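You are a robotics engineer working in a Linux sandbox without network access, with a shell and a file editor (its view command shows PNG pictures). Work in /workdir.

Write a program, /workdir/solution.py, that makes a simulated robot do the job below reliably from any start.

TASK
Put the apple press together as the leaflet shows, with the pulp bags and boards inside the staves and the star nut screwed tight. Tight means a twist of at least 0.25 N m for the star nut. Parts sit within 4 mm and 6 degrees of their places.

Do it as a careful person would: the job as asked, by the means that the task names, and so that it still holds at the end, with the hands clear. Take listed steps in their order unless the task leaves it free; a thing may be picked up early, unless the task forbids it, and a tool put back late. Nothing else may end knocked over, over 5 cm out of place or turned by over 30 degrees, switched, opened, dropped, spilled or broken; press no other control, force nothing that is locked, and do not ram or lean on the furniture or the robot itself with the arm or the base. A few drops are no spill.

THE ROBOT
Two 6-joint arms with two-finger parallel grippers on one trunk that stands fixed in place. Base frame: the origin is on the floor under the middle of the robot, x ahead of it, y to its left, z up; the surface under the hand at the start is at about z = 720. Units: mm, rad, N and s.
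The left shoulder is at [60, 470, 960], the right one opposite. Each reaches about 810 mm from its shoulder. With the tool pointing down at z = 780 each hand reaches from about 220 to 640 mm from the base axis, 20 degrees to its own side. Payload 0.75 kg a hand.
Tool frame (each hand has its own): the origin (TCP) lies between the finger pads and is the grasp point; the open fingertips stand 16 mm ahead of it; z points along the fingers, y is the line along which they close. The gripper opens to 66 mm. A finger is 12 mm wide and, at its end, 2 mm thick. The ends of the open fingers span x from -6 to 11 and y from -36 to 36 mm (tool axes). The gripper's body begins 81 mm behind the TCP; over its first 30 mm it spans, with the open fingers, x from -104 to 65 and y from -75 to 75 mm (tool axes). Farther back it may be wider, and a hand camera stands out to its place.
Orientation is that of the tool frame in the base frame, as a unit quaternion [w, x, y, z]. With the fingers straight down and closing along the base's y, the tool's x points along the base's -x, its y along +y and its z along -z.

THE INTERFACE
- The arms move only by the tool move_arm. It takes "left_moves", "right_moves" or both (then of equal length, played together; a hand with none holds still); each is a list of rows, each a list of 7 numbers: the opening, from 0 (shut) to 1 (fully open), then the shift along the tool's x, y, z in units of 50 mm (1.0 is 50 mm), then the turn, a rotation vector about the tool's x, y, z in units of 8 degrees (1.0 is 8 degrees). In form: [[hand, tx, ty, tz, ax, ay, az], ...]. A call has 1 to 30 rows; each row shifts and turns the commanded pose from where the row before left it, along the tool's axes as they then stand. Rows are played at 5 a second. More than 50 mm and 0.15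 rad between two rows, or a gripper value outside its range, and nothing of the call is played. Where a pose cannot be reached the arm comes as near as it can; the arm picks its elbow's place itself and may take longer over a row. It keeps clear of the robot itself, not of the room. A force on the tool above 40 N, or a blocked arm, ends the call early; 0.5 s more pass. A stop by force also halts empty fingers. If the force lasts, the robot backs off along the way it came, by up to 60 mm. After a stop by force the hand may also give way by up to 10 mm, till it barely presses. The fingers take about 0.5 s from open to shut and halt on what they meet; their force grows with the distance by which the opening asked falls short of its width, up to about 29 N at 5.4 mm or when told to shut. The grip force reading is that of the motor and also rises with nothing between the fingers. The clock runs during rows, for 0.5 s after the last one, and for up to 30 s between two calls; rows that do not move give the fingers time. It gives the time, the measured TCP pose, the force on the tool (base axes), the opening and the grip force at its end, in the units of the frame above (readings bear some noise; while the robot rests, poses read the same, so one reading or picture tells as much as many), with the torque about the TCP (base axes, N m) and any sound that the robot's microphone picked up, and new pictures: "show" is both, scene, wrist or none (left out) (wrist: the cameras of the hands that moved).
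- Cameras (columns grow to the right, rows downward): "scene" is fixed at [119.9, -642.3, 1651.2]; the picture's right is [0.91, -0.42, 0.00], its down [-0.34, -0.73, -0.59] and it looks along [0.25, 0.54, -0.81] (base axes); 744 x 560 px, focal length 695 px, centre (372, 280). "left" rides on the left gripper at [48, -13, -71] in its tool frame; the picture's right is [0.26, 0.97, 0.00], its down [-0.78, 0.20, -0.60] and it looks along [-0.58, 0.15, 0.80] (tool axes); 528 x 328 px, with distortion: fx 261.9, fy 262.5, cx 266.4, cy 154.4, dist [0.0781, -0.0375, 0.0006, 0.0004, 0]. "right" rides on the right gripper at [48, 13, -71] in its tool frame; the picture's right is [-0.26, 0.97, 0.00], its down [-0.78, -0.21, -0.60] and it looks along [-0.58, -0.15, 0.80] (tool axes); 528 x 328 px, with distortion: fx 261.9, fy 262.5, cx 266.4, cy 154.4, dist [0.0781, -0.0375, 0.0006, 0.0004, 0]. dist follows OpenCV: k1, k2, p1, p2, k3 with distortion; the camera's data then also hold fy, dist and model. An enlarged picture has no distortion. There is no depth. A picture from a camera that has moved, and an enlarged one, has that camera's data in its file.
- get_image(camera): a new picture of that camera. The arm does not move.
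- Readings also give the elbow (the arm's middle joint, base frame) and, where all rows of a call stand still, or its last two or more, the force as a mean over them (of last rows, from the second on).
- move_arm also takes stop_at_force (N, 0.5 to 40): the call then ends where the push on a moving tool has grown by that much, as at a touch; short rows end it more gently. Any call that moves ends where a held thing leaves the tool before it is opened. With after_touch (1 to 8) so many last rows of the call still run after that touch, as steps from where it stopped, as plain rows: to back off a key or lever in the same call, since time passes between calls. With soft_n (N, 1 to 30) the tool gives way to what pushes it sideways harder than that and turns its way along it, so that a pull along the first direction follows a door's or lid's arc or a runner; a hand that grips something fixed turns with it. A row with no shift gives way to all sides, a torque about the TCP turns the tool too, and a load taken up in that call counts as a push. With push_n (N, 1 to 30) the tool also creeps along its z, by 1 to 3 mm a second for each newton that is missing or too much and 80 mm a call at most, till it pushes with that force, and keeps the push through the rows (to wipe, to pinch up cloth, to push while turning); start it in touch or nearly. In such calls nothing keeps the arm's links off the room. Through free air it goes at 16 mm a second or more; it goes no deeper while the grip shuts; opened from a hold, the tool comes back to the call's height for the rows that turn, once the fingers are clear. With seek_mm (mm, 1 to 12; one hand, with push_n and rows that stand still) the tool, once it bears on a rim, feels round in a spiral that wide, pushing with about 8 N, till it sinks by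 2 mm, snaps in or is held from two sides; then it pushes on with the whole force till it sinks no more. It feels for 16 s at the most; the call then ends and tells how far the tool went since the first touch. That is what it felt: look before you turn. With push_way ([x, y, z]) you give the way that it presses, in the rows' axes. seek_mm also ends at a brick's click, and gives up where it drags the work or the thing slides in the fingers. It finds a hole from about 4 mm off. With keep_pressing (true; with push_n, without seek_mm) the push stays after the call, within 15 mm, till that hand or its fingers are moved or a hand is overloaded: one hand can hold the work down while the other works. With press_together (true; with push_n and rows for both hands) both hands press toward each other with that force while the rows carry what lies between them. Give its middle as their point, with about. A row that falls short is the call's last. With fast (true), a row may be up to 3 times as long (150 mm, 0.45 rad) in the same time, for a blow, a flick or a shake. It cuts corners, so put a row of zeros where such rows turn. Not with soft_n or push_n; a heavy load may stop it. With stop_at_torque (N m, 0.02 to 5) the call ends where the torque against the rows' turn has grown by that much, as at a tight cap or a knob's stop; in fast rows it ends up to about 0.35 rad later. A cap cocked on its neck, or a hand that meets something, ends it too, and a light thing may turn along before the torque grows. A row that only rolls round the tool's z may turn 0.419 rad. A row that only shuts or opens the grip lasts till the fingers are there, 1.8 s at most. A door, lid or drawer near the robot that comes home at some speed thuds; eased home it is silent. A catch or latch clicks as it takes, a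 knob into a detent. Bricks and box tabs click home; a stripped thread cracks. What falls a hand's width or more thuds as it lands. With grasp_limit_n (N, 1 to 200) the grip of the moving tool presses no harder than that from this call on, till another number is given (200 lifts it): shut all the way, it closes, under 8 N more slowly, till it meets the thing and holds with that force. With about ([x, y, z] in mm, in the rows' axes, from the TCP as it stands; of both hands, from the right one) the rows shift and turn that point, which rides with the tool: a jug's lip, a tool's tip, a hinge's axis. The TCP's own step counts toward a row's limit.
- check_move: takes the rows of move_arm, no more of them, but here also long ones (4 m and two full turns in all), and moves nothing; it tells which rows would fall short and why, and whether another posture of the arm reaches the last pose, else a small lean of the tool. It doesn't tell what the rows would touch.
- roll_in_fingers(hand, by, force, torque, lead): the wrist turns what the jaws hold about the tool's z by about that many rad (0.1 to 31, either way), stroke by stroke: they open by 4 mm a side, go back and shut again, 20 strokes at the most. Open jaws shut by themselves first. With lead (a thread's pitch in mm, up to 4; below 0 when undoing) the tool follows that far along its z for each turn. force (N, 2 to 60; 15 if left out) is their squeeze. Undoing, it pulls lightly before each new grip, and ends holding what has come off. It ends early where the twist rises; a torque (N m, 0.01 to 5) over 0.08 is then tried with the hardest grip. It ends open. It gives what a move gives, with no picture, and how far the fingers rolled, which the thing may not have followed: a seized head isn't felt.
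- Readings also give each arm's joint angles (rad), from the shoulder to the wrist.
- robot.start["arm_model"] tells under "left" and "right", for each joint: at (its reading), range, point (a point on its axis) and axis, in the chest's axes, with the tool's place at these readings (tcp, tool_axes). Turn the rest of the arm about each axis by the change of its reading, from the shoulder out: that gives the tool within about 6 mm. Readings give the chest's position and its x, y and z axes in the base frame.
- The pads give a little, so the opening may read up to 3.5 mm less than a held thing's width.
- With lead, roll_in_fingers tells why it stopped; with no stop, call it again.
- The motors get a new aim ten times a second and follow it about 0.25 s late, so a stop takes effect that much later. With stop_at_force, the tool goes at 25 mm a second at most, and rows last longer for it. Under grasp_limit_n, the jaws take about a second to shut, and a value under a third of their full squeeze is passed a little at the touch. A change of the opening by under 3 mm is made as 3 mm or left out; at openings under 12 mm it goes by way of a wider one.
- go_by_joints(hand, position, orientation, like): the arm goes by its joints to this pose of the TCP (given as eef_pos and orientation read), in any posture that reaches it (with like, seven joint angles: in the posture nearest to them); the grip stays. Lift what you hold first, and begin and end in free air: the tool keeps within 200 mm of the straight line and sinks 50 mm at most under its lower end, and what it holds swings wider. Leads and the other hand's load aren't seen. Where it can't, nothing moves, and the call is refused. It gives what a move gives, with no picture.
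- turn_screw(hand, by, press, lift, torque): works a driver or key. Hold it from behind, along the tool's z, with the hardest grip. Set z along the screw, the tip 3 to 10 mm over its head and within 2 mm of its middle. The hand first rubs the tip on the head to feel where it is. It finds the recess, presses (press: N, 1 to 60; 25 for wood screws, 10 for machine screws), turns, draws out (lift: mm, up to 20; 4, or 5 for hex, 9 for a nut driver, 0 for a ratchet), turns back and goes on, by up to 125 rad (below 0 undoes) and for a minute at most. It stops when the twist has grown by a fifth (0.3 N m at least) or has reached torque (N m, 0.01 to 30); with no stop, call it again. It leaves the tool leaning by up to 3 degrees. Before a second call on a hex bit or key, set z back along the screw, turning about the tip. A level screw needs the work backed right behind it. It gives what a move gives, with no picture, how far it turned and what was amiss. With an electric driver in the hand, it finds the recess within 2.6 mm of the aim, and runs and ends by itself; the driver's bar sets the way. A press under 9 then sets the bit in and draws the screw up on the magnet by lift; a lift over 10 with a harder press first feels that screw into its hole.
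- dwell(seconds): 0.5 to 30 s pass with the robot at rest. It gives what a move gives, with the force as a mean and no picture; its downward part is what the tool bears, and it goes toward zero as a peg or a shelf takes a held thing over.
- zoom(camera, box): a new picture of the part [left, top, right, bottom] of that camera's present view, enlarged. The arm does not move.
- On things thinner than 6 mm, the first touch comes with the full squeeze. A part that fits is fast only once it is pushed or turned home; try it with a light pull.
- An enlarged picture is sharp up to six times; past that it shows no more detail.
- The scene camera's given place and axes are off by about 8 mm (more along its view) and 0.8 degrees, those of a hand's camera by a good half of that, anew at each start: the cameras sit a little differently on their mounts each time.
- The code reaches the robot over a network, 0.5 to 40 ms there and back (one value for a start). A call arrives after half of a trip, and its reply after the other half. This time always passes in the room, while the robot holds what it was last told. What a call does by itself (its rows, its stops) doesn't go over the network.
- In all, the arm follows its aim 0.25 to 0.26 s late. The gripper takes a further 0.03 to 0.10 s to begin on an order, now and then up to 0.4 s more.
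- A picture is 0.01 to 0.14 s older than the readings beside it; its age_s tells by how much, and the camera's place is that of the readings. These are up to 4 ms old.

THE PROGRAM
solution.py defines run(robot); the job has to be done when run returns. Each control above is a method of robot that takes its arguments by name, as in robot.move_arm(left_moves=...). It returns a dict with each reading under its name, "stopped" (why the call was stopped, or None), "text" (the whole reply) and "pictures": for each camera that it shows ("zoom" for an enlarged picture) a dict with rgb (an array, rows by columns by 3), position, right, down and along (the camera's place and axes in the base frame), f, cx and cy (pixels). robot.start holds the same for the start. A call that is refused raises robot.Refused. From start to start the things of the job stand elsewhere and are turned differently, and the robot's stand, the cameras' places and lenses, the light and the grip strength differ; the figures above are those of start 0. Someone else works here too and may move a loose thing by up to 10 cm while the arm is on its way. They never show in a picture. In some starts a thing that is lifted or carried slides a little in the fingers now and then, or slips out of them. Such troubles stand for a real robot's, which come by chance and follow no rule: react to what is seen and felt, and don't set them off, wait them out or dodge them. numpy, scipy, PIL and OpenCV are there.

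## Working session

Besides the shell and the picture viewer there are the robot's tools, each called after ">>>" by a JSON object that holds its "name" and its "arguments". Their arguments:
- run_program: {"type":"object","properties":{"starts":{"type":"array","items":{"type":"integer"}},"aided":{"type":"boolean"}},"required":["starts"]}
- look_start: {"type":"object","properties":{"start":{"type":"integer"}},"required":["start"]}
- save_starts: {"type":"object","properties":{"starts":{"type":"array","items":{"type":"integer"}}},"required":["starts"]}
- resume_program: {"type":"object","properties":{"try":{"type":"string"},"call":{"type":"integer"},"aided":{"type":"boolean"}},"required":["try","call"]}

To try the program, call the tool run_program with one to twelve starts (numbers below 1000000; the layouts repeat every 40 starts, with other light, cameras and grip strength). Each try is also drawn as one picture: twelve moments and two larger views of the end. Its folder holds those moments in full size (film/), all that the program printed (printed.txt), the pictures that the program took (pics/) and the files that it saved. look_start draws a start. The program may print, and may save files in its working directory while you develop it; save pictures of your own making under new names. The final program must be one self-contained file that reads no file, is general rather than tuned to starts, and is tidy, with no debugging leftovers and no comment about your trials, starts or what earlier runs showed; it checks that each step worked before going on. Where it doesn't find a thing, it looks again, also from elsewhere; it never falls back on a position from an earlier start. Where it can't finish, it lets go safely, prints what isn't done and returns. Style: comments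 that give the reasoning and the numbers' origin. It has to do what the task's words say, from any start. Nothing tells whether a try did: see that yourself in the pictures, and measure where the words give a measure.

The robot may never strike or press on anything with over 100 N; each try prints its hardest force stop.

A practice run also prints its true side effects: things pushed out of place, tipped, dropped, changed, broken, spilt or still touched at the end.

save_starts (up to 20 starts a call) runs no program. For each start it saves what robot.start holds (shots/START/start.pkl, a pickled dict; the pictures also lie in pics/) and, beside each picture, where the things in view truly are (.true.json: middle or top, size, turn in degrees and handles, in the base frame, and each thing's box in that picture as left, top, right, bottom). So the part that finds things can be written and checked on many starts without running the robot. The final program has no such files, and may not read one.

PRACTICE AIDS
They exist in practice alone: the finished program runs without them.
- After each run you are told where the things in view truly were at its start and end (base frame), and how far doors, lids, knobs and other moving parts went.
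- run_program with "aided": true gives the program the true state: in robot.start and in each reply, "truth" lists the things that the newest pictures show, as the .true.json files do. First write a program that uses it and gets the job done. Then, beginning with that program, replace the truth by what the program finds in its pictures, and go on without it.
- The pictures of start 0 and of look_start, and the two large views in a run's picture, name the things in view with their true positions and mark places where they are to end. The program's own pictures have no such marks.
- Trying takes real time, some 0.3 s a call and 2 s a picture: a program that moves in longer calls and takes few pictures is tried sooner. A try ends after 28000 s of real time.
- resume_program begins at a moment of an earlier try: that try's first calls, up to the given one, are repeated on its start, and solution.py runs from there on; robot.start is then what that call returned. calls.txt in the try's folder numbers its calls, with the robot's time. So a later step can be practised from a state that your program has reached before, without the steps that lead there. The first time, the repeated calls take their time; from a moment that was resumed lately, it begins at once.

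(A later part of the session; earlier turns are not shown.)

```bash
cd /workdir && cat src/p45_pictures.py
```

```text
# ---------------------------------------------------------------- pictures

BINS = 8        # directions of edges that are told apart
# Each material's range of log(red / green), log(blue / green) and log(brightness), in sun and shade, once the
# camera's colour cast is taken off so that the table's first two come to TABLE_TINT.
COLOURS = {"red": ((0.8, 9), (-9, 9), (0, 9)),
           "oak": ((0.28, 0.68), (-2.2, -0.42), (0, 9)),
           "beech": ((0.19, 0.5), (-1.2, -0.26), (3.6, 9)),
           "walnut": ((0.28, 0.7), (-0.9, -0.18), (0, 4.55)),
           "cream": ((0.03, 0.18), (-0.75, -0.12), (3.8, 9)),
           "grey": ((-0.05, 0.12), (-0.2, 0.05), (3.9, 9)),
           "black": ((-0.12, 0.2), (-0.25, 0.18), (0, 4.45)),
           "white": ((-0.06, 0.12), (-0.16, 0.06), (4.8, 9)),
           "blue": ((-0.4, -0.03), (-0.12, 0.3), (3.7, 9))}
TABLE_TINT = np.array([-0.13, 0.07])


class Picture:
    """An enlarged (and so undistorted) picture.  While `frozen` is None its camera has not moved since."""

    def __init__(self, camera, data, robot_solids):
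        self.camera, self.rgb = camera, data["rgb"]
        self.given_f = data["f"]
        self.centre = np.array([data["cx"], data["cy"]], float) - 0.5     # pixel centres are whole numbers here
        self.size = np.array(self.rgb.shape[1::-1])
        self.robot_solids = robot_solids
        self.frozen = None
        self.maps = {}
        # The square root evens out the grain and the contrast between light and shade.
        self.image = cv2.GaussianBlur(np.sqrt(self.rgb.astype(np.float32) + 6), (0, 0), 0.8)
        if camera.cast is None:
            tints = self.tints(np.zeros(2))
            table = self.fitting(tints, "blue") > 0.9
            if table.mean() > 0.08:
                camera.cast = np.median(tints[:2, table], 1) - TABLE_TINT

    @property
    def T(self):
        return self.camera.T if self.frozen is None else self.frozen

    @property
    def f(self):
        return self.given_f * (1 + self.camera.scale)

    def freeze(self):
        self.frozen = self.T
        return self

    def pixels(self, points):
        """Where points (in the camera's axes) show."""
        return points[..., :2] / np.maximum(points[..., 2:], 1.0) * self.f + self.centre

    def shows(self, points, border=3):
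        uv = self.pixels(points)
        return (points[..., 2] > 20) & ((uv > border) & (uv < self.size - 1 - border)).all(-1)

    def edge_maps(self, blur):
        """For each direction, how clearly (0 to about 1) an edge across it runs near each pixel."""
        if 0 not in self.maps:
            self.maps[0] = oriented_edges(self.image)
        if blur not in self.maps:
            self.maps[blur] = np.array([cv2.GaussianBlur(m, (0, 0), blur) for m in self.maps[0]]) * blur * 1.6
        return self.maps[blur]

    def tints(self, cast):
        r, g, b = np.moveaxis(2 * np.log(self.image), 2, 0)
        return np.array([r - g - cast[0], b - g - cast[1], (r + g + b) / 3], np.float32)

    @staticmethod
    def fitting(tints, colour):
        fits = 1
        for value, (low, high), soft in zip(tints, COLOURS[colour], (0.05, 0.08, 0.3)):
            fits = fits * np.clip(np.minimum(value - low, high - value) / soft + 0.7, 0, 1)
        return fits

    def colour_map(self, colour):
        """How well (0 to 1) each pixel fits a material."""
        if colour not in self.maps:
            self.maps[colour] = self.fitting(self.tints((0, 0) if self.camera.cast is None else self.camera.cast), colour)
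        return self.maps[colour]

    def whole(self, uv):
        """Row and column of the pixels nearest to these places."""
        return tuple(np.clip(uv[..., i] + 0.5, 0, self.size[i] - 1).astype(np.int32) for i in (1, 0))

    def edges_across(self, uv, normals, reach):
        """The four strongest edges within `reach` px along each normal: how far along, and how clear."""
        steps = np.arange(-reach - 1, reach + 1.01, 0.5)
        profile = 0
        for aside in (-1.5, 0, 1.5):
            at = ((uv + aside * normals[:, ::-1] * [-1, 1])[:, None] + steps[:, None] * normals[:, None])
            profile = profile + cv2.remap(self.image, at.astype(np.float32), None, cv2.INTER_LINEAR,
                                          borderMode=cv2.BORDER_REPLICATE)
        slope = np.linalg.norm(profile[:, 4:] - profile[:, :-4], axis=2) / 3
        before, at, after = slope[:, :-2], slope[:, 1:-1], slope[:, 2:]
        peaks = at * ((at > before) & (at >= after))
        places = steps[3:-3] + 0.25 * (after - before) / np.maximum(2 * at - after - before, 1e-6) * (peaks > 0)
        best = np.argsort(-peaks, 1)[:, :4]
        strength = np.take_along_axis(peaks, best, 1) ** 2
        return np.take_along_axis(places, best, 1), strength / (strength + 0.5)


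def oriented_edges(image):
    """Thinned edges of a picture, sorted by the direction of their normal."""
    gx, gy = (cv2.Sobel(image, cv2.CV_32F, *d) / 4 for d in ((1, 0), (0, 1)))
    xx, yy, xy = (cv2.GaussianBlur(p.sum(2), (0, 0), 0.7) for p in (gx * gx, gy * gy, gx * gy))
    energy = cv2.magnitude(xx - yy, 2 * xy)
    double = cv2.phase(xx - yy, 2 * xy)
    ridge = np.clip(2.2 * (energy / (cv2.GaussianBlur(energy, (0, 0), 2.0) + 1e-4) - 1), 0, 1)
    clarity = ridge * energy / (energy + 0.25)
    return np.array([clarity * np.maximum(np.cos(double - 2 * math.pi * k / BINS), 0) ** 3 for k in range(BINS)],
                    np.float32)


def direction_bins(normals):
    return np.round(np.arctan2(normals[..., 1], normals[..., 0]) * BINS / math.pi).astype(int) % BINS


class Outline:
    """The edges of a mesh at pose T that a picture should show, and how they move with the mesh."""

    def __init__(self, picture, mesh, T, others):
        view = inv(picture.T)
        C = view @ T
        index, self.outer = mesh.edges_from(inv(C)[:3, 3])
        points = apply(C, mesh.points[index])
        seen = picture.shows(points)
        seen[seen] = ~hidden(points[seen], [(mesh, C)] + [(body, view @ at) for body, at in others])
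        index, self.outer = index[seen], self.outer[seen]
        points = apply(C, mesh.rounded(index, self.outer, inv(C)[:3, 3]))
        self.uv = picture.pixels(points)
        self.within = picture.pixels(points - 2.5 * mesh.outward[index] @ C[:3, :3].T)
        along = (picture.pixels(points + 0.1 * mesh.tangents[index] @ C[:3, :3].T) - self.uv) * 10
        length = np.linalg.norm(along, axis=1) + 1e-9
        self.normals = along[:, ::-1] * [-1, 1] / length[:, None]
        # Points closer than 4 px tell the same; edges inside the outline are often faint.
        self.weights = np.minimum(1, length * mesh.lengths[index] / 4) * np.where(self.outer, 1.0, 0.6)
        slope = np.concatenate([np.broadcast_to(np.eye(2), (len(index), 2, 2)),
                                -(points[:, :2] / points[:, 2:])[..., None]], 2)
        slope = slope * (picture.f / points[:, 2])[:, None, None] @ C[:3, :3]
        # Pixels for each of: the mesh's shift and turn in its own axes, and the focal length's error.
        self.motion = np.concatenate([slope, np.cross(mesh.points[index][:, None], slope),
                                      (self.uv - picture.centre)[..., None]], 2)
        self.across = np.einsum("ni,nij->nj", self.normals, self.motion)


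# What a picture's edges cannot tell, however many there are: the shapes are known only so well.
SHAPE_DOUBT = np.r_[spread(0.15, 0.08), 1e-4]
FROZEN_DOUBT = spread(1.0, 0.2)     # of a camera that has moved on since


class Fit:
    """A thing's pose fitted to the edges in some pictures.  Nothing is believed until accept()."""

    def __init__(self, thing, pictures, others, seed=0):
        self.thing, self.pictures, self.others = thing, pictures, others
        self.mesh, self.start, belief = thing.kind.mesh, thing.T, thing.belief
        back = adjoint(inv(self.start))
        n = 7 * len(pictures)
        # Seven quantities for each picture: the thing's error as seen from that camera, and the lens's.
        self.A, self.noise = np.zeros((n, len(belief.P))), np.diag(np.tile(SHAPE_DOUBT ** 2, len(pictures)))
        for k, picture in enumerate(pictures):
            rows = slice(7 * k, 7 * k + 6)
            self.A[rows] = back @ thing.twist()
            if picture.frozen is None:
                self.A[rows] -= back @ picture.camera.twist()
                self.A[7 * k + 6, picture.camera.block.stop - 1] = 1
            else:
                B = adjoint(inv(self.start) @ picture.T)
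                self.noise[rows, rows] += B @ np.diag(FROZEN_DOUBT ** 2) @ B.T
        self.prior = self.A @ belief.P @ self.A.T + self.noise
        self.root = np.linalg.cholesky(self.prior + 1e-12 * np.eye(n))
        self.random = np.random.default_rng(seed)
        self.score = self.amount = self.colour = self.surprise = 0.0
        self.delta, self.H, self.b = np.zeros(n), np.zeros((n, n)), np.zeros(n)
        self.search()

    def outlines(self, delta):
        """Each picture's outline of the thing, were its errors these."""
        out = []
        for picture, d in zip(self.pictures, delta.reshape(-1, 7)):
            outline = Outline(picture, self.mesh, moved(self.start, d), self.others + picture.robot_solids)
            outline.uv = outline.uv + outline.motion[..., 6] * d[6]
            out.append(outline)
        return out

    def search(self):
        """Try many poses that the belief allows on blurred edges, then refine the few best."""
        outlines = self.outlines(self.delta)
        if sum(o.weights.sum() for o in outlines) < 8:
            return
        swing = max(np.sqrt(np.square(o.across @ self.root[7 * k:7 * k + 7]).sum(1).mean())
                    for k, o in enumerate(outlines) if len(o.uv))
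        starts = [np.zeros(len(self.delta))]
        if swing > 1.5:
            starts = self.likely_poses(outlines, swing)
        best = max((self.refine(self.root @ z) for z in starts), key=lambda r: r[0])
        _, self.delta, self.H, self.b, self.score, self.colour, self.amount = best
        self.surprise = np.linalg.norm(np.linalg.solve(self.root, self.delta))

    def likely_poses(self, outlines, swing):
        blur = 2 if swing < 7 else 4 if swing < 20 else 7
        slopes = np.concatenate([o.across @ self.root[7 * k:7 * k + 7] for k, o in enumerate(outlines)])
        strength, axes = np.linalg.eigh(slopes.T @ slopes / len(slopes))
        strength, axes = np.sqrt(strength[strength > 0.1]), axes[:, strength > 0.1]     # px for one deviation

        def merit(w, blur):
            total = 0
            for k, (picture, o) in enumerate(zip(self.pictures, outlines)):
                some = slice(None, None, len(o.uv) // 160 + 1)
                motion = (o.motion[some] @ self.root[7 * k:7 * k + 7] @ axes).astype(np.float32)
                shifts = np.swapaxes(motion @ w.T.astype(np.float32), 1, 2)
                rows, columns = picture.whole(o.uv[some, None].astype(np.float32) + shifts)
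                found = picture.edge_maps(blur)[direction_bins(o.normals[some])[:, None], rows, columns]
                found += 0.3 * picture.colour_map(self.thing.kind.colour)[
                    picture.whole(o.within[some, None].astype(np.float32) + shifts)]
                total = total + o.weights[some] @ found * some.step
            return total / sum(o.weights.sum() for o in outlines) - 0.004 * np.square(w).sum(1)

        def distinct(w, value, count, px):
            kept = []
            for i in np.argsort(-value)[:300]:
                if len(kept) < count and all(np.linalg.norm((w[i] - k) * strength) > px for k in kept):
                    kept.append(w[i])
            return np.array(kept)

        w = self.random.normal(size=(3000, len(strength))) * np.linspace(0, 2.5, 3000)[:, None] ** 0.5
        w = distinct(w, merit(w, blur), 8, 1.5 * blur)
        for step, blur in ((1.0 * blur, blur), (0.6 * blur, blur), (0.6 * blur, min(blur, 4)), (1.5, 2), (0.8, 2)):
            tries = w[:, None] + self.random.normal(size=(len(w), 60, w.shape[1])) * np.minimum(
                step / strength / 1.5, 0.7) * np.linspace(0, 1.5, 60)[:, None]
            value = merit(tries.reshape(-1, w.shape[1]), blur).reshape(len(w), 60)
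            w, value = tries[np.arange(len(w)), value.argmax(1)], value.max(1)
        good = value > value.max() - 0.1
        return list(distinct(w[good], value[good], 3, 2.5) @ axes.T)

    def refine(self, delta):
        """Pull the outline onto the nearest edges, with a narrowing sense of what is near."""
        n = len(delta)
        for widths in ((3.0, 2.4, 2.0, 1.6), (1.6, 1.2, 1.0, 0.9, 0.9)):
            outlines, base = self.outlines(delta), delta
            found = [p.edges_across(o.uv, o.normals, math.ceil(2.5 * widths[0])) if len(o.uv) else None
                     for p, o in zip(self.pictures, outlines)]
            for width in widths:
                H, b, matched = np.zeros((n, n)), np.zeros(n), 0.0
                for k, (o, edges) in enumerate(zip(outlines, found)):
                    if edges is not None:
                        rows = slice(7 * k, 7 * k + 7)
                        miss = edges[0] - (o.across @ (delta - base)[rows])[:, None]
                        chance = edges[1] * np.exp(-0.5 * (miss / (1.3 * width)) ** 2)
                        total = chance.sum(1) + 1e-9
                        weight = o.weights * total / (total + 0.15)
                        matched += weight.sum()
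                        # Neighbouring points err alike, so each counts as a fifth.
                        weighted = o.across.T * (0.2 * weight / width ** 2)
                        H[rows, rows] = weighted @ o.across
                        b[rows] = weighted @ ((chance * miss).sum(1) / total + o.across @ delta[rows])
                delta = self.prior @ np.linalg.solve(np.eye(n) + H @ self.prior, b)
        amount = sum(o.weights.sum() for o in outlines)
        score = matched / max(amount, 8)
        colour = sum(o.weights @ p.colour_map(self.thing.kind.colour)[p.whole(o.within)]
                     for p, o in zip(self.pictures, outlines)) / max(amount, 8)
        unlikely = np.square(np.linalg.solve(self.root, delta)).sum()
        return score + 0.4 * colour - 0.003 * unlikely, delta, H, b, score, colour, amount

    @cached_property
    def likeness(self):
        """How surely (0 to 1) this is the thing: it has its colour, and clear edges in every direction.

        Wood grain or a board's rim can stand in for the edges of one direction, so the weaker ones count.
        """
        support, amounts = [0.0], [6.0]
        for p, o in zip(self.pictures, self.outlines(self.delta)):
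            bins = direction_bins(o.normals)
            clear = np.minimum(p.edge_maps(1)[(bins, *p.whole(o.uv))] / 0.6, 1)
            for k in range(BINS):
                amounts.append(o.weights[bins == k].sum() + 1e-9)
                support.append(o.weights[bins == k] @ clear[bins == k] / amounts[-1])
        order = np.argsort(support)
        share = np.diff(np.minimum(np.cumsum(np.array(amounts)[order]) / sum(amounts), 0.55), prepend=0) / 0.55
        return share @ np.array(support)[order] * min(1.0, 0.4 + 1.5 * self.colour) - 0.001 * self.surprise ** 2

    @property
    def T(self):
        """The pose that accept() would lead to."""
        P = self.thing.belief.P
        gain = P[self.thing.block] @ self.A.T @ np.linalg.inv(np.eye(len(self.b)) + self.H @ self.prior)
        return moved(self.start, gain @ self.b)

    def accept(self):
        self.thing.belief.learn(self.A, self.noise, self.H, self.b)
```

```bash
cd /workdir && cat src/p50_arm.py src/p60_cell.py
```

```text
# -------------------------------------------------------------------- arms

COUNT = 2 * math.pi / 4096      # the joints' readings come in these steps
# How far the links may truly stand from the readings: for good (rad), by their weight (rad per N m),
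# changing as the arm moves (rad), and all together (mm).  These make up the "some millimetres and
# 2 to 6 degrees" of the robot's description.
OFFSET_DOUBT = np.radians([1.2, 1.0, 1.0, 3.0, 2.2, 3.0])
SAG_DOUBT = np.radians([0, 0.03, 0.04, 0.35, 0.25, 0])
PLAY_DOUBT = np.array([0.7, 0.8, 0.9, 1.5, 1.5, 1.5]) * 1e-3
BASE_DOUBT = np.array([3.5, 3.5, 3.0])
# How far a joint stops short of its command (rad), measured by moving each way in free air: friction,
# the friction that comes with the load (per N m), and the give under the load (per N m).
FRICTION = np.array([2.0, 4.0, 8.0, 4.0, 4.0, 2.0]) * 1e-3
LOAD_FRICTION = np.array([0, 1.25, 0, 0, 0, 0]) * 1e-3
DROOP = np.array([0, 2.5, 1.8, 9.0, 9.0, 0]) * 1e-3
ROW_MM, ROW_RAD = 50.0, rad(8)      # the units of a row


class Interrupted(Exception):
    """A move was ended early by the robot."""


def read_joints(reply, name):
    return np.round(np.delete(reply[name + "_joint angles"], 2) / COUNT) * COUNT


def eased(length):
    """Fractions of a way of `length` full rows, one for each row, starting and ending slowly."""
    n = 1
    while True:
        k = np.arange(n)
        steps = np.minimum(1, np.minimum((k + 1) / 2.5, (n - k) / 3.5))
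        if steps.sum() >= length:
            return np.cumsum(steps) / steps.sum()
        n += 1


class Arm:
    """One arm: where it truly is, and how to bring it to a true pose in spite of its soft joints."""

    def __init__(self, robot, belief, name):
        self.robot, self.belief, self.name = robot, belief, name
        self.sign = 1 if name == "right" else -1
        self.errors = np.zeros(27)          # offset, sag, play and rounding of each joint; shift of the whole arm
        self.doubt = np.r_[OFFSET_DOUBT, SAG_DOUBT, PLAY_DOUBT, [0.3 * COUNT] * 6, BASE_DOUBT]
        self.block = belief.join(self, self.doubt)
        self.reading = self.aim = self.goal = read_joints(robot.start, name)
        self.command = forward(self.sign, self.aim)
        self.width, self.opening = robot.start[name + "_width"], FULL_OPENING
        self.reply, self.cached = robot.start, None
        self.load, self.gripped = None, 0.0     # what it holds, and the opening read on taking that
        self.way = np.zeros(6)              # -1 to 1: which way each joint last went
        self.trim = np.zeros((2, 6))        # what the lag was lately seen to be beyond the above, each way
        self.camera = Camera(belief, name, robot.start["pictures"][name], self)

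    # Where it is.

    def correct(self, d):
        self.errors = self.errors + d
        self.cached = None

    def bend(self, q):
        """True joint angles less their readings, near the posture q."""
        offset, sag, play = self.errors[:18].reshape(3, 6)
        return offset + sag * weight_torques(self.sign, q) + play

    def frames_at(self, q):
        return [shift(*self.errors[24:]) @ F for F in link_frames(self.sign, q)]

    def tool_at(self, q):
        return shift(*self.errors[24:]) @ forward(self.sign, q)

    def joints_for(self, T):
        return inverse(self.sign, shift(*-self.errors[24:]) @ T)

    def state(self):
        if self.cached is None:
            q = self.reading + self.bend(self.reading) + self.errors[18:24]
            self.cached = q, self.tool_at(q)
        return self.cached

    @property
    def q(self):
        return self.state()[0]

    @property
    def tool(self):
        return self.state()[1]

    def twist(self):
        """How the tool's motion about the base origin depends on the errors."""
        J = joint_twists(self.sign, self.q)
        A = np.zeros((6, len(self.belief.P)))
        A[:, self.block] = np.hstack([J, J * weight_torques(self.sign, self.reading), J, J, np.eye(6, 3)])
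        return A

    def arrive(self, reading):
        """Take new joint readings; what was learnt of play and rounding fades with the way gone."""
        travel = np.abs(reading - self.reading)
        keep = np.r_[np.ones(12), np.exp(-(travel + 0.1 * travel.sum()) / 0.5), [travel.sum() < 1e-9] * 6, 1, 1, 1]
        self.belief.fade(self.block, keep, self.doubt)
        self.errors = self.errors * keep
        self.reading, self.cached = reading, None

    def solids(self, q=None, opening=None):
        return arm_solids(self.frames_at(self.q if q is None else q), self.width if opening is None else opening)

    def with_load(self, q):
        """The solids of the arm in the posture q, and of what it holds."""
        return self.solids(q) + (self.load.solids(self.tool_at(q) @ self.load.local) if self.load else [])

    # How it is moved.

    def lag(self, q, way):
        load = weight_torques(self.sign, q)
        usual = way * (FRICTION + LOAD_FRICTION * np.abs(load)) - DROOP * load
        return usual + self.trim[0] * (1 - way) / 2 + self.trim[1] * (1 + way) / 2

    def take(self, reply):
        self.reply, self.width = reply, reply[self.name + "_width"]
        self.arrive(read_joints(reply, self.name))

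    def anchor(self):
        """Rows count from the commanded pose, which no reading tells; go_by_joints sets it outright."""
        self.way = np.zeros(6)
        self.aim = self.reading + self.lag(self.reading, self.way)
        T = self.command = forward(self.sign, self.aim)
        x, y, z, w = Rotation.from_matrix(T[:3, :3]).as_quat().tolist()
        self.take(self.robot.go_by_joints(hand=self.name, position=T[:3, 3].tolist(), orientation=[w, x, y, z],
                                          like=np.insert(self.aim, 2, 0).tolist()))
        self.goal = self.reading

    def rows_to(self, aim):
        """Rows that take the command to these joint angles.  They count to three decimals only."""
        mm, deg = apart(self.command, forward(self.sign, aim))
        n = max(1, math.ceil(mm / 48), math.ceil(deg / 8.3))
        rows = []
        for B in forward(self.sign, np.linspace(self.aim, aim, n + 1)[1:]):
            step = inv(self.command) @ B
            row = np.round(np.r_[step[:3, 3] / ROW_MM, rotvec(step) / ROW_RAD], 3)
            self.command = moved(self.command, row * np.repeat([ROW_MM, ROW_RAD], 3))
            rows.append([self.opening / FULL_OPENING] + row.tolist())
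        self.aim = aim
        return rows

    def rows_through(self, path):
        """Rows for true joint angles, one set a row; each command leads by the joint's expected lag."""
        rows = []
        for q in path:
            goal = q - self.bend(q)
            self.way = np.clip(self.way + (goal - self.goal) / 1e-3, -1, 1)
            self.goal = goal
            rows += self.rows_to(goal + self.lag(goal, self.way))
        return rows

    def send(self, rows, **options):
        for k in range(0, len(rows), 30):
            self.take(self.robot.move_arm(**{self.name + "_moves": rows[k:k + 30]}, **options))
            if self.reply["stopped"]:
                why = self.reply["stopped"]
                self.anchor()
                raise Interrupted(why)

    def follow(self, path, gain=0.5, **options):
        """Go through true joint angles.  That share (`gain`) of the lag left over is allowed for from then on."""
        gone = np.ptp([self.goal + self.bend(self.goal)] + list(path), axis=0) > 4e-3
        self.send(self.rows_through(path), **options)
        miss = np.clip(self.goal - self.reading, -0.012, 0.012) * gone
        for side, way in zip(self.trim, (-1, 1)):
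            side += gain * miss * np.where(self.way * way > 0, 1, 0.3)

    def leg(self, q0, q1, speed=1.0):
        """Joint angles, a row apart, straight from q0 to q1."""
        frames = forward(self.sign, np.linspace(q0, q1, 7))
        steps = np.array([apart(a, b) for a, b in zip(frames, frames[1:])]).max(0) * 6
        length = max(steps[0] / 44, steps[1] / 7.8, np.abs(q1 - q0).max() / 0.16)
        return list(q0 + eased(length / speed)[:, None] * (q1 - q0))

    def through(self, postures):
        return [q for a, b in zip(postures, postures[1:]) for q in self.leg(a, b, 0.8 if self.load else 1.0)]

    def line(self, A, B, speed=1.0):
        """Joint angles, a row apart, that take the tool straight from pose A to pose B."""
        mm, deg = apart(A, B)
        d = difference(B, A)
        return list(self.joints_for(np.array([nudged(A, d * s) for s in eased(max(mm / 44, deg / 7.8) / speed)])))

    def glide(self, *poses, speed=0.5, **options):
        """Take the tool straight through these poses."""
        poses = [self.tool_at(self.goal + self.bend(self.goal))] + list(poses)
        self.follow([q for A, B in zip(poses, poses[1:]) for q in self.line(A, B, speed)], **options)

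    def home_in(self, T, onward):
        """Come to pose T once more, every joint from the side that leads on to the pose `onward`.

        A joint that turns back stands still for a while and then slips, so all first draw back together.
        """
        q = self.joints_for(T)
        ahead = self.joints_for(onward) - q
        back = np.where(ahead < 0, 1, -1) * np.maximum(np.abs(ahead) * 8 / apart(T, onward)[0], 5e-3)
        self.follow([q + share * back for share in (1, 1, 0.55, 0.2, 0, 0)])

    def nudge(self, *shifts, **options):
        """Shift the command by each of these from where it is now (base axes).  In touch, its lead is a push."""
        T = forward(self.sign, self.aim)
        self.send([row for s in shifts for row in self.rows_to(inverse(self.sign, pose(s) @ T))], **options)
        self.goal = self.reading

    def set_opening(self, mm, **options):
        self.opening = min(mm, FULL_OPENING)
        self.send(self.rows_to(self.aim), **options)


# ------------------------------------------------------------ the work cell

class Stuck(Exception):
    """A step could not be done; the text says which."""


TABLE_TOP = Solid(box(-400, 1400, -1200, 1200, TABLE - 100, TABLE))
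STAND = Solid(box(-400, 170, -620, 620, 0, 835))            # what the arms are bolted to
# Till the things are found, all the room that they and the leaflet could fill is kept out of.
UNEXPLORED = [Solid(box(200, 1400, -800, 800, TABLE, TABLE + SPINDLE_TOP + 15)),
              Solid(box(580, 1400, -500, 500, TABLE, TABLE + 330))]
# Loose things may be moved unseen, and there is clutter.  None of it is higher than this.
HEADROOM = TABLE + 110
HOME = np.array([0.0, -0.65, 2.1, 0.0, 1.45, 0.0])           # drawn in over the stand, out of the other arm's way


def reachable(q, margin=0.0):
    return ((q > Q_LOW + margin) & (q < Q_HIGH - margin)).all(-1)


def effort(q0, q1):
    """About the seconds that a move between two postures takes."""
    return (np.abs(q1 - q0) * [2.5, 2.5, 2.0, 1.3, 1.3, 1.3]).max(-1)


class Cell:
    """The robot and what it believes to be around it: looking, and moving without touching anything."""

    def __init__(self, robot):
        self.robot, self.belief = robot, Belief()
        self.arms = [Arm(robot, self.belief, name) for name in ("left", "right")]
        self.scene = Camera(self.belief, "scene", robot.start["pictures"]["scene"])
        self.things, self.unexplored = [], UNEXPLORED
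        self.random = np.random.default_rng(0)

    def other(self, arm):
        return self.arms[arm is self.arms[0]]

    def add(self, kind, T, doubt):
        self.things.append(Thing(self.belief, kind, T, doubt))
        return self.things[-1]

    def all_of(self, kind):
        return [t for t in self.things if t.kind is kind]

    # Moving.

    def obstacles(self, arm, but=()):
        """All that this arm and its load must not touch; with no arm, all that is not the robot's or in its hands."""
        pairs = [(s, np.eye(4)) for s in [TABLE_TOP, STAND] + self.unexplored]
        pairs += [s for thing in self.things if thing not in but and thing.holder is None for s in thing.solids()]
        return Placed(pairs + (self.other(arm).with_load(self.other(arm).q) if arm else []))

    def route(self, arm, q0, q1, margin=18.0):
        """Postures that lead from q0 to q1 by straight, free legs: the quickest of some detours, or None."""
        obstacles = self.obstacles(arm)
        ends = [Placed(arm.with_load(q)) for q in (q0, q1)]
        gaps = [end.gap(obstacles, margin) for end in ends]

        def free(a, b):
            n = int(effort(a, b) / 0.07) + 1
            for k in sorted(range(1, n + 1), key=lambda k: -(k & -k)):       # coarse to fine
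                q = a + (b - a) * k / n
                solids = Placed(arm.with_load(q))
                # Where an end lies low, or closer to something than the margin, the way may too, near that end.
                height = min(end.low[:, 2].min() - 8 + 0.7 * np.linalg.norm((solids.low - end.low)[0, :2])
                             for end in ends)
                need = min([margin] + [g - 1.5 + 25 * effort(q, end) for g, end in zip(gaps, (q0, q1))])
                if solids.low[:, 2].min() < min(height, HEADROOM) or solids.gap(obstacles, margin) < need:
                    return False
            return True

        lift = np.array([0, -1, 0, 0, 0, 0])
        ways = [[]] + [[(q0 + q1) / 2 + h * lift] for h in (0.1, 0.2, 0.35, 0.5)]
        ways += [[q0 + h * lift, q1 + h * lift] for h in (0.1, 0.2, 0.35, 0.55)]
        ways += [[q0 + (q1 - q0) * s + self.random.normal(size=6) * [0.3, 0.25, 0.3, 0.4, 0.4, 0.4] + 0.2 * lift
                  for s in shares] for shares in [(0.5,), (0.1, 0.9)] * 40]
        ways = [[q0] + way + [q1] for way in ways if all(reachable(q) for q in way)]
        for way in sorted(ways, key=lambda w: sum(effort(a, b) + 0.5 for a, b in zip(w, w[1:]))):
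            if all(free(a, b) for a, b in zip(way, way[1:])):
                return way
        return None

    def go(self, arm, q):
        """Go to a posture; the other arm draws back first if it is in the way."""
        way, other = self.route(arm, arm.q, q), self.other(arm)
        if way is None and other.load is None and effort(other.q, HOME) > 0.2:
            other.follow(other.through(self.route(other, other.q, HOME) or []))
            way = self.route(arm, arm.q, q)
        way = way or self.route(arm, arm.q, q, 8.0)
        if way is None:
            raise Stuck(f"the {arm.name} arm finds no free way")
        arm.follow(arm.through(way))

    # Looking.

    def robot_solids(self):
        solids = self.arms[0].solids() + self.arms[1].solids() + [(STAND, np.eye(4))]
        return solids + [(LIMBS[0], a.frames_at(a.q)[0]) for a in self.arms]

    def bodies(self, but=()):
        return [(t.kind.mesh, t.T) for t in self.things if t not in but and t.kind is not MAT]

    def picture(self, camera, points=None, border=12.0):
        """A new picture, enlarged (six times at most) to these points and `border` mm round them."""
        low, high = np.zeros(2), camera.size.astype(float)
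        if points is not None:
            seen = apply(inv(camera.T), points)
            seen = seen[seen[:, 2] > 20]
            if len(seen):
                uv = seen[:, :2] / seen[:, 2:] * camera.f + camera.centre
                pad = border * camera.f / np.median(seen[:, 2])
                low, high = np.clip(uv.min(0) - pad, 0, high), np.clip(uv.max(0) + pad, 0, high)
        size = camera.size * np.clip(((high - low) / camera.size).max(), 1 / 6, 1)
        corner = np.clip((low + high - size) / 2, 0, camera.size - size)
        reply = self.robot.zoom(camera=camera.name, box=np.round(np.r_[corner, corner + size]).astype(int).tolist())
        return Picture(camera, reply["pictures"]["zoom"], self.robot_solids())

    def fit(self, thing, pictures):
        return Fit(thing, pictures, self.bodies(but=[thing]))

    def in_sight(self, T, camera, points, bodies):
        """The share of the points that this camera would see from pose T."""
        view = inv(T)
        seen = apply(view, points)
        uv = seen[:, :2] / np.maximum(seen[:, 2:], 1) * camera.f + camera.centre
        inside = (seen[:, 2] > 40) & ((uv > 12) & (uv < camera.size - 12)).all(1)
        return np.mean(inside & ~hidden(seen, [(body, view @ at) for body, at in bodies]))

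    def viewpoint(self, arm, points, distance, elevation=(35, 88), cost=None, share=0.8, but=(), avoid=None,
                  screens=None):
        """A free posture whose camera sees the points from within these distances (mm) and elevations (deg)."""
        n, camera = 1500, arm.camera
        azimuth, up = self.random.uniform(-math.pi, math.pi, n), np.radians(self.random.uniform(*elevation, n))
        along = -np.c_[np.cos(up) * np.cos(azimuth), np.cos(up) * np.sin(azimuth), np.sin(up)]
        right = np.cross(along, self.random.normal(size=(n, 3)))
        right /= np.linalg.norm(right, axis=1, keepdims=True)
        T = np.tile(np.eye(4), (n, 1, 1))
        T[:, :3, :3] = np.stack([right, np.cross(along, right), along], 2)
        T[:, :3, 3] = np.mean(points, 0) - along * self.random.uniform(*distance, (n, 1))
        # The fingers stand in the picture's lower part, so the points are put above its middle.
        T = T @ turn(X, rad(-6 if arm.width > 50 else -21))
        q = arm.joints_for(T @ inv(camera.mount))
        T, q = T[reachable(q, 0.1)], q[reachable(q, 0.1)]
        costs = effort(arm.q, q) + (cost(T, q) if cost else 0)
        obstacles = self.obstacles(arm)
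        bodies = self.bodies(but) + (screens or self.other(arm).solids()) + [(STAND, np.eye(4))]
        for k in np.argsort(costs)[:150]:
            solids = Placed(arm.with_load(q[k]))
            if (solids.low[:, 2].min() > HEADROOM and solids.gap(obstacles, 25) >= 25
                    and (avoid is None or solids.gap(avoid, 45) >= 45)
                    and self.in_sight(T[k], camera, points, bodies + solids.pairs[:2]) >= share):
                return q[k]
        return None
```

```bash
cd /workdir && cat src/p65_search.py src/p70_grasps.py
```

```text
# --------------------------------------------------------------- searching

def unhidden(picture, points, bodies=()):
    """Which points (base axes) a picture shows, not behind the robot or these bodies."""
    view = inv(picture.T)
    seen = apply(view, points)
    shown = picture.shows(seen)
    shown[shown] = ~hidden(seen[shown], [(b, view @ T) for b, T in picture.robot_solids + list(bodies)])
    return shown


def sketch(picture, mesh, T):
    """A few points of a mesh's edges as a picture would show them, relative to the mesh's middle."""
    C = inv(picture.T) @ T
    index, outer = mesh.edges_from(inv(C)[:3, 3])
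    points, outward = apply(C, mesh.points[index]), mesh.outward[index] @ C[:3, :3].T
    uv = picture.pixels(points)
    along = picture.pixels(points + 0.1 * mesh.tangents[index] @ C[:3, :3].T) - uv
    weights = np.cumsum(np.linalg.norm(along, axis=1) * mesh.lengths[index] * np.where(outer, 1.0, 0.5))
    count = int(30 + mesh.radius / 2)
    some = np.searchsorted(weights, (np.arange(count) + 0.5) / count * weights[-1])
    middle = picture.pixels(apply(C, mesh.middle))
    return (uv[some] - middle, direction_bins(along[some, ::-1] * [-1, 1]),
            picture.pixels(points[some] - 3 * outward[some]) - middle,
            picture.pixels((points + 5 * outward)[some[outer[some]]]) - middle)


def search(kind, pictures, region, level, count, rests=None):
    """The likeliest poses of a thing that lies at about this level in (x from, to, y from, to), best first.

    Wherever the pictures show its colour, its edges are laid over them in every way that it can lie.
    """
    mesh, found = kind.mesh, []
    step = max(4.0, mesh.radius / 25)
    grid = np.stack(np.meshgrid(np.arange(*region[:2], step), np.arange(*region[2:], step)), -1).reshape(-1, 2)
    for rest, period in rests or kind.rests:
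        places = np.c_[grid, np.full(len(grid), level + apply(rest, mesh.middle)[2])]
        shown = np.array([unhidden(p, places) for p in pictures])
        pixels = np.array([p.pixels(apply(inv(p.T), places)) for p in pictures], np.float32)
        px_per_mm = [p.f / np.linalg.norm(places[s] - p.T[:3, 3], axis=1).mean() if s.any() else 1
                     for p, s in zip(pictures, shown)]
        coloured = np.array([cv2.blur(p.colour_map(kind.colour), (int(1.6 * mesh.radius * k) + 1,) * 2)[p.whole(uv)]
                             for p, uv, k in zip(pictures, pixels, px_per_mm)]) > 0.16
        worth = np.flatnonzero((coloured & shown).sum(0) > 0.65 * shown.sum(0))
        turns = math.ceil(period * mesh.radius / (1.9 * step))
        ways = [turn(Z, period * k / turns) @ rest for k in range(turns)]
        # Within a tile the thing looks the same but for a shift.
        tiles = np.unique(grid[worth] // (20 * step), axis=0, return_inverse=True)[1].ravel()
        for tile in np.unique(tiles):
            here = worth[tiles == tile]
            merit, views = np.zeros((turns, len(here))), np.full(len(here), 0.6)
            centre = shift(*grid[here].mean(0), level)
            for v in np.argsort(-shown[:, here].mean(1) * np.minimum(px_per_mm, 1.2))[:5]:
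                if shown[v, here].any():
                    p, at, seen = pictures[v], pixels[v, here][:, None], shown[v, here]
                    edges = p.edge_maps(min((2, 4, 7), key=lambda b: abs(b - 0.75 * step * px_per_mm[v])))
                    colour = p.colour_map(kind.colour)
                    views += seen
                    for k, way in enumerate(ways):
                        uv, bins, within, without = sketch(p, mesh, centre @ way)
                        merit[k] += seen * (edges[(bins, *p.whole(at + uv))].mean(1)
                                            + 0.4 * colour[p.whole(at + within)].mean(1)
                                            - 0.15 * colour[p.whole(at + without)].mean(1))
            merit /= views
            for i in np.argsort(-merit.max(0))[:6]:
                found.append((merit[:, i].max(), shift(*grid[here[i]], level) @ ways[merit[:, i].argmax()], id(rest)))
    kept = []
    for merit, T, rest in sorted(found, key=lambda f: -f[0]):
        if len(kept) < count and all(r != rest or apart(T @ shift(*mesh.middle), K @ shift(*mesh.middle))[0]
                                     > 0.3 * mesh.radius for K, r in kept):
            kept.append((T, rest))
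    return [T for T, _ in kept]


# ------------------------------------------------------------------ grasps

PAD = np.array([3.0, 0.0, 10.0])    # the middle of the finger pads, in the tool's axes
BACK = 42.0                         # mm that the open hand comes in and draws off along its fingers


class Grasps:
    """The ways to pinch a kind of thing, and the turns after which the thing is the same as before.

    Each of `lines` is (point between the pads, closing direction, width, cost).  The hand comes from above,
    leaning about the closing direction by each of `tilts` (degrees), and either way round.
    """

    def __init__(self, kind, lines, tilts, period):
        self.period = rad(period)
        self.symmetries = np.array([turn(Z, rad(a)) for a in range(0, 360, period)])
        body, rows = Placed([(s, np.eye(4)) for s in kind.solids]), []
        for point, closing, width, cost in lines:
            for tilt in tilts:
                ahead = rot(closing * rad(tilt)) @ -Z
                for y in (closing, -closing):
                    R = np.c_[np.cross(y, ahead), y, ahead]
                    G = pose(point - R @ PAD, R)
                    if Placed(hand_solids(G, width)[2:]).gap(body, 6) >= 6:
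                        rows.append((G, width, cost))
        self.poses, self.widths, self.costs = (np.array(column) for column in zip(*rows))

    def only(self, G, width):
        """The same thing with this one grasp."""
        single = copy.copy(self)
        single.poses, single.widths, single.costs = G[None], np.array([width]), np.zeros(1)
        return single


def half_round_lines(r, flat, z):
    """From flat to round face.  The spindle stands at the flat's middle, so the finger has to go in beside it."""
    lines = []
    for x in (0, 11, -11, 16, -16, 21, -21):
        top = math.sqrt(r * r - max(abs(x) - 3, 0) ** 2)
        lines.append(((x, (top + flat) / 2, z), Y, top - flat, abs(x) / 20))
    return lines


TILTS = range(-80, 81, 8)
GRASPS = {
    STAVE: Grasps(STAVE, [((0, 0, STAVE_LENGTH - 8), X, 10, 0), ((0, 0, STAVE_LENGTH - 8), Y, 22, 0.8)], TILTS, 180),
    BAG: Grasps(BAG, half_round_lines(50, 9, 76), TILTS, 360),
    BOARD: Grasps(BOARD, half_round_lines(52, 8, 10.5), TILTS, 360),
    BLOCK: Grasps(BLOCK, [((0, 0, 21), X, 56, 0)], TILTS, 15),
    WASHER: Grasps(WASHER, [((0, 0, 8.5), X, 42, 0)], TILTS, 15),
    NUT: Grasps(NUT, [((0, 0, 22), Y, 49, 0), ((0, 0, 22), X, 56, 0.6)], TILTS, 60),
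    HOOP: Grasps(HOOP, [((66, 0, 35), X, 7, 0)], TILTS, 180)}


def strain(q, tools):
    """What speaks against postures: a leaning hand, and joints near their ends or the arm near its full stretch."""
    tilt = np.arccos(np.clip(-tools[..., 2, 2], -1, 1))
    room = np.minimum(q - Q_LOW, Q_HIGH - q)
    cost = 0.5 * tilt ** 2 + (np.maximum(0, 1 - room / [0.2, 0.2, 0.4, 0.4, 0.3, 0.3]) ** 2).sum(-1)
    return np.where(reachable(q, 0.03), cost, np.inf)


class Berth:
    """A pose at which a thing is taken or left, and what each grasp of each arm would cost there.

    `way` are the shifts (base axes) that lead the held thing from there into free air, `room` is how far each
    open finger stands off the thing, and `toll` is what speaks against the berth itself.
    """

    def __init__(self, cell, thing, T, way, room, toll=0.0, seat=None):
        self.cell, self.thing, self.T, self.room, self.toll, self.seat = cell, thing, T, room, toll, seat
        self.way, self.grasps, self.known = [pose(w) for w in way], GRASPS[thing.kind], {}

    def survey(self, arm, grasps):
        """Postures and their strain for every symmetry and grasp, heedless of obstacles."""
        if (arm, grasps) not in self.known:
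            tools = (self.T @ grasps.symmetries)[:, None] @ grasps.poses
            tools = np.array([tools, tools @ shift(z=-BACK)] + [w @ tools for w in self.way])
            q = arm.joints_for(tools)
            steady = np.abs(q - q[0]).max((0, 3)) < 1.0
            cost = strain(q, tools)
            self.known[arm, grasps] = q, np.where(steady, (cost[0] + cost.max(0)) / 2 + self.toll, np.inf)
        return self.known[arm, grasps]

    @cached_property
    def obstacles(self):
        return self.cell.obstacles(None, but=[self.thing])

    def least(self, arm, grasps):
        """For each grasp, what it costs at the very least."""
        return self.survey(arm, grasps)[1].min(0)

    def cost(self, arm, grasps, k):
        """What grasp k costs with the obstacles in mind, and the symmetry to use."""
        if (arm, grasps, k) not in self.known:
            q, strains = self.survey(arm, grasps)
            width, best = grasps.widths[k], (np.inf, 0)
            for s in np.argsort(strains[:, k]):
                if strains[s, k] >= best[0]:
                    break
                fingers = 6.0
                for n, posture in enumerate(q[:, s, k]):
                    solids = arm.solids(posture, min(width + 2 * self.room, FULL_OPENING) if n < 2 else width)
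                    fingers = Placed(solids[:2]).gap(self.obstacles, fingers)
                    if fingers < 1 or Placed(solids[2:]).gap(self.obstacles, 8) < 8:
                        break
                else:
                    best = min(best, (strains[s, k] + 1.5 * (1 - fingers / 6) ** 2, s))
            self.known[arm, grasps, k] = best
        return self.known[arm, grasps, k]


class Held:
    """Stands in for a berth where the thing is in a hand already, or where any grasp will do."""

    def __init__(self, thing, grasps):
        self.thing, self.grasps, self.T = thing, grasps, thing.T

    def least(self, arm, grasps):
        return np.full(len(grasps.poses), 0 if self.thing.holder in (arm, None) else np.inf)

    def cost(self, arm, grasps, k):
        return 0.0, 0


class Transfer:
    """The cheapest way, if it costs less than `bound`, for an arm to bring a thing from a source to a target."""

    def __init__(self, arms, pairs, bound=np.inf):
        self.cost = np.inf
        options = []
        for source, target in pairs:
            for arm in arms:
                least = source.least(arm, source.grasps) + target.least(arm, source.grasps) + source.grasps.costs
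                options += [(least[k], k, arm, source, target) for k in np.flatnonzero(least < bound)]
        for least, k, arm, source, target in sorted(options, key=lambda o: o[0]):
            if least >= self.cost:
                break
            grasps = source.grasps
            there, end = target.cost(arm, grasps, k)
            here, start = source.cost(arm, grasps, k) if there < np.inf else (0, 0)
            if here + there + grasps.costs[k] < min(self.cost, bound):
                self.cost, self.width = here + there + grasps.costs[k], grasps.widths[k]
                self.arm, self.source, self.target = arm, source, target
                # The tool's pose in the thing's axes, and the thing's pose when it is put down.
                self.grasp = grasps.symmetries[start] @ grasps.poses[k]
                self.goal = target.T @ grasps.symmetries[end] @ inv(grasps.symmetries[start])

    def __bool__(self):
        return bool(self.cost < np.inf)
```

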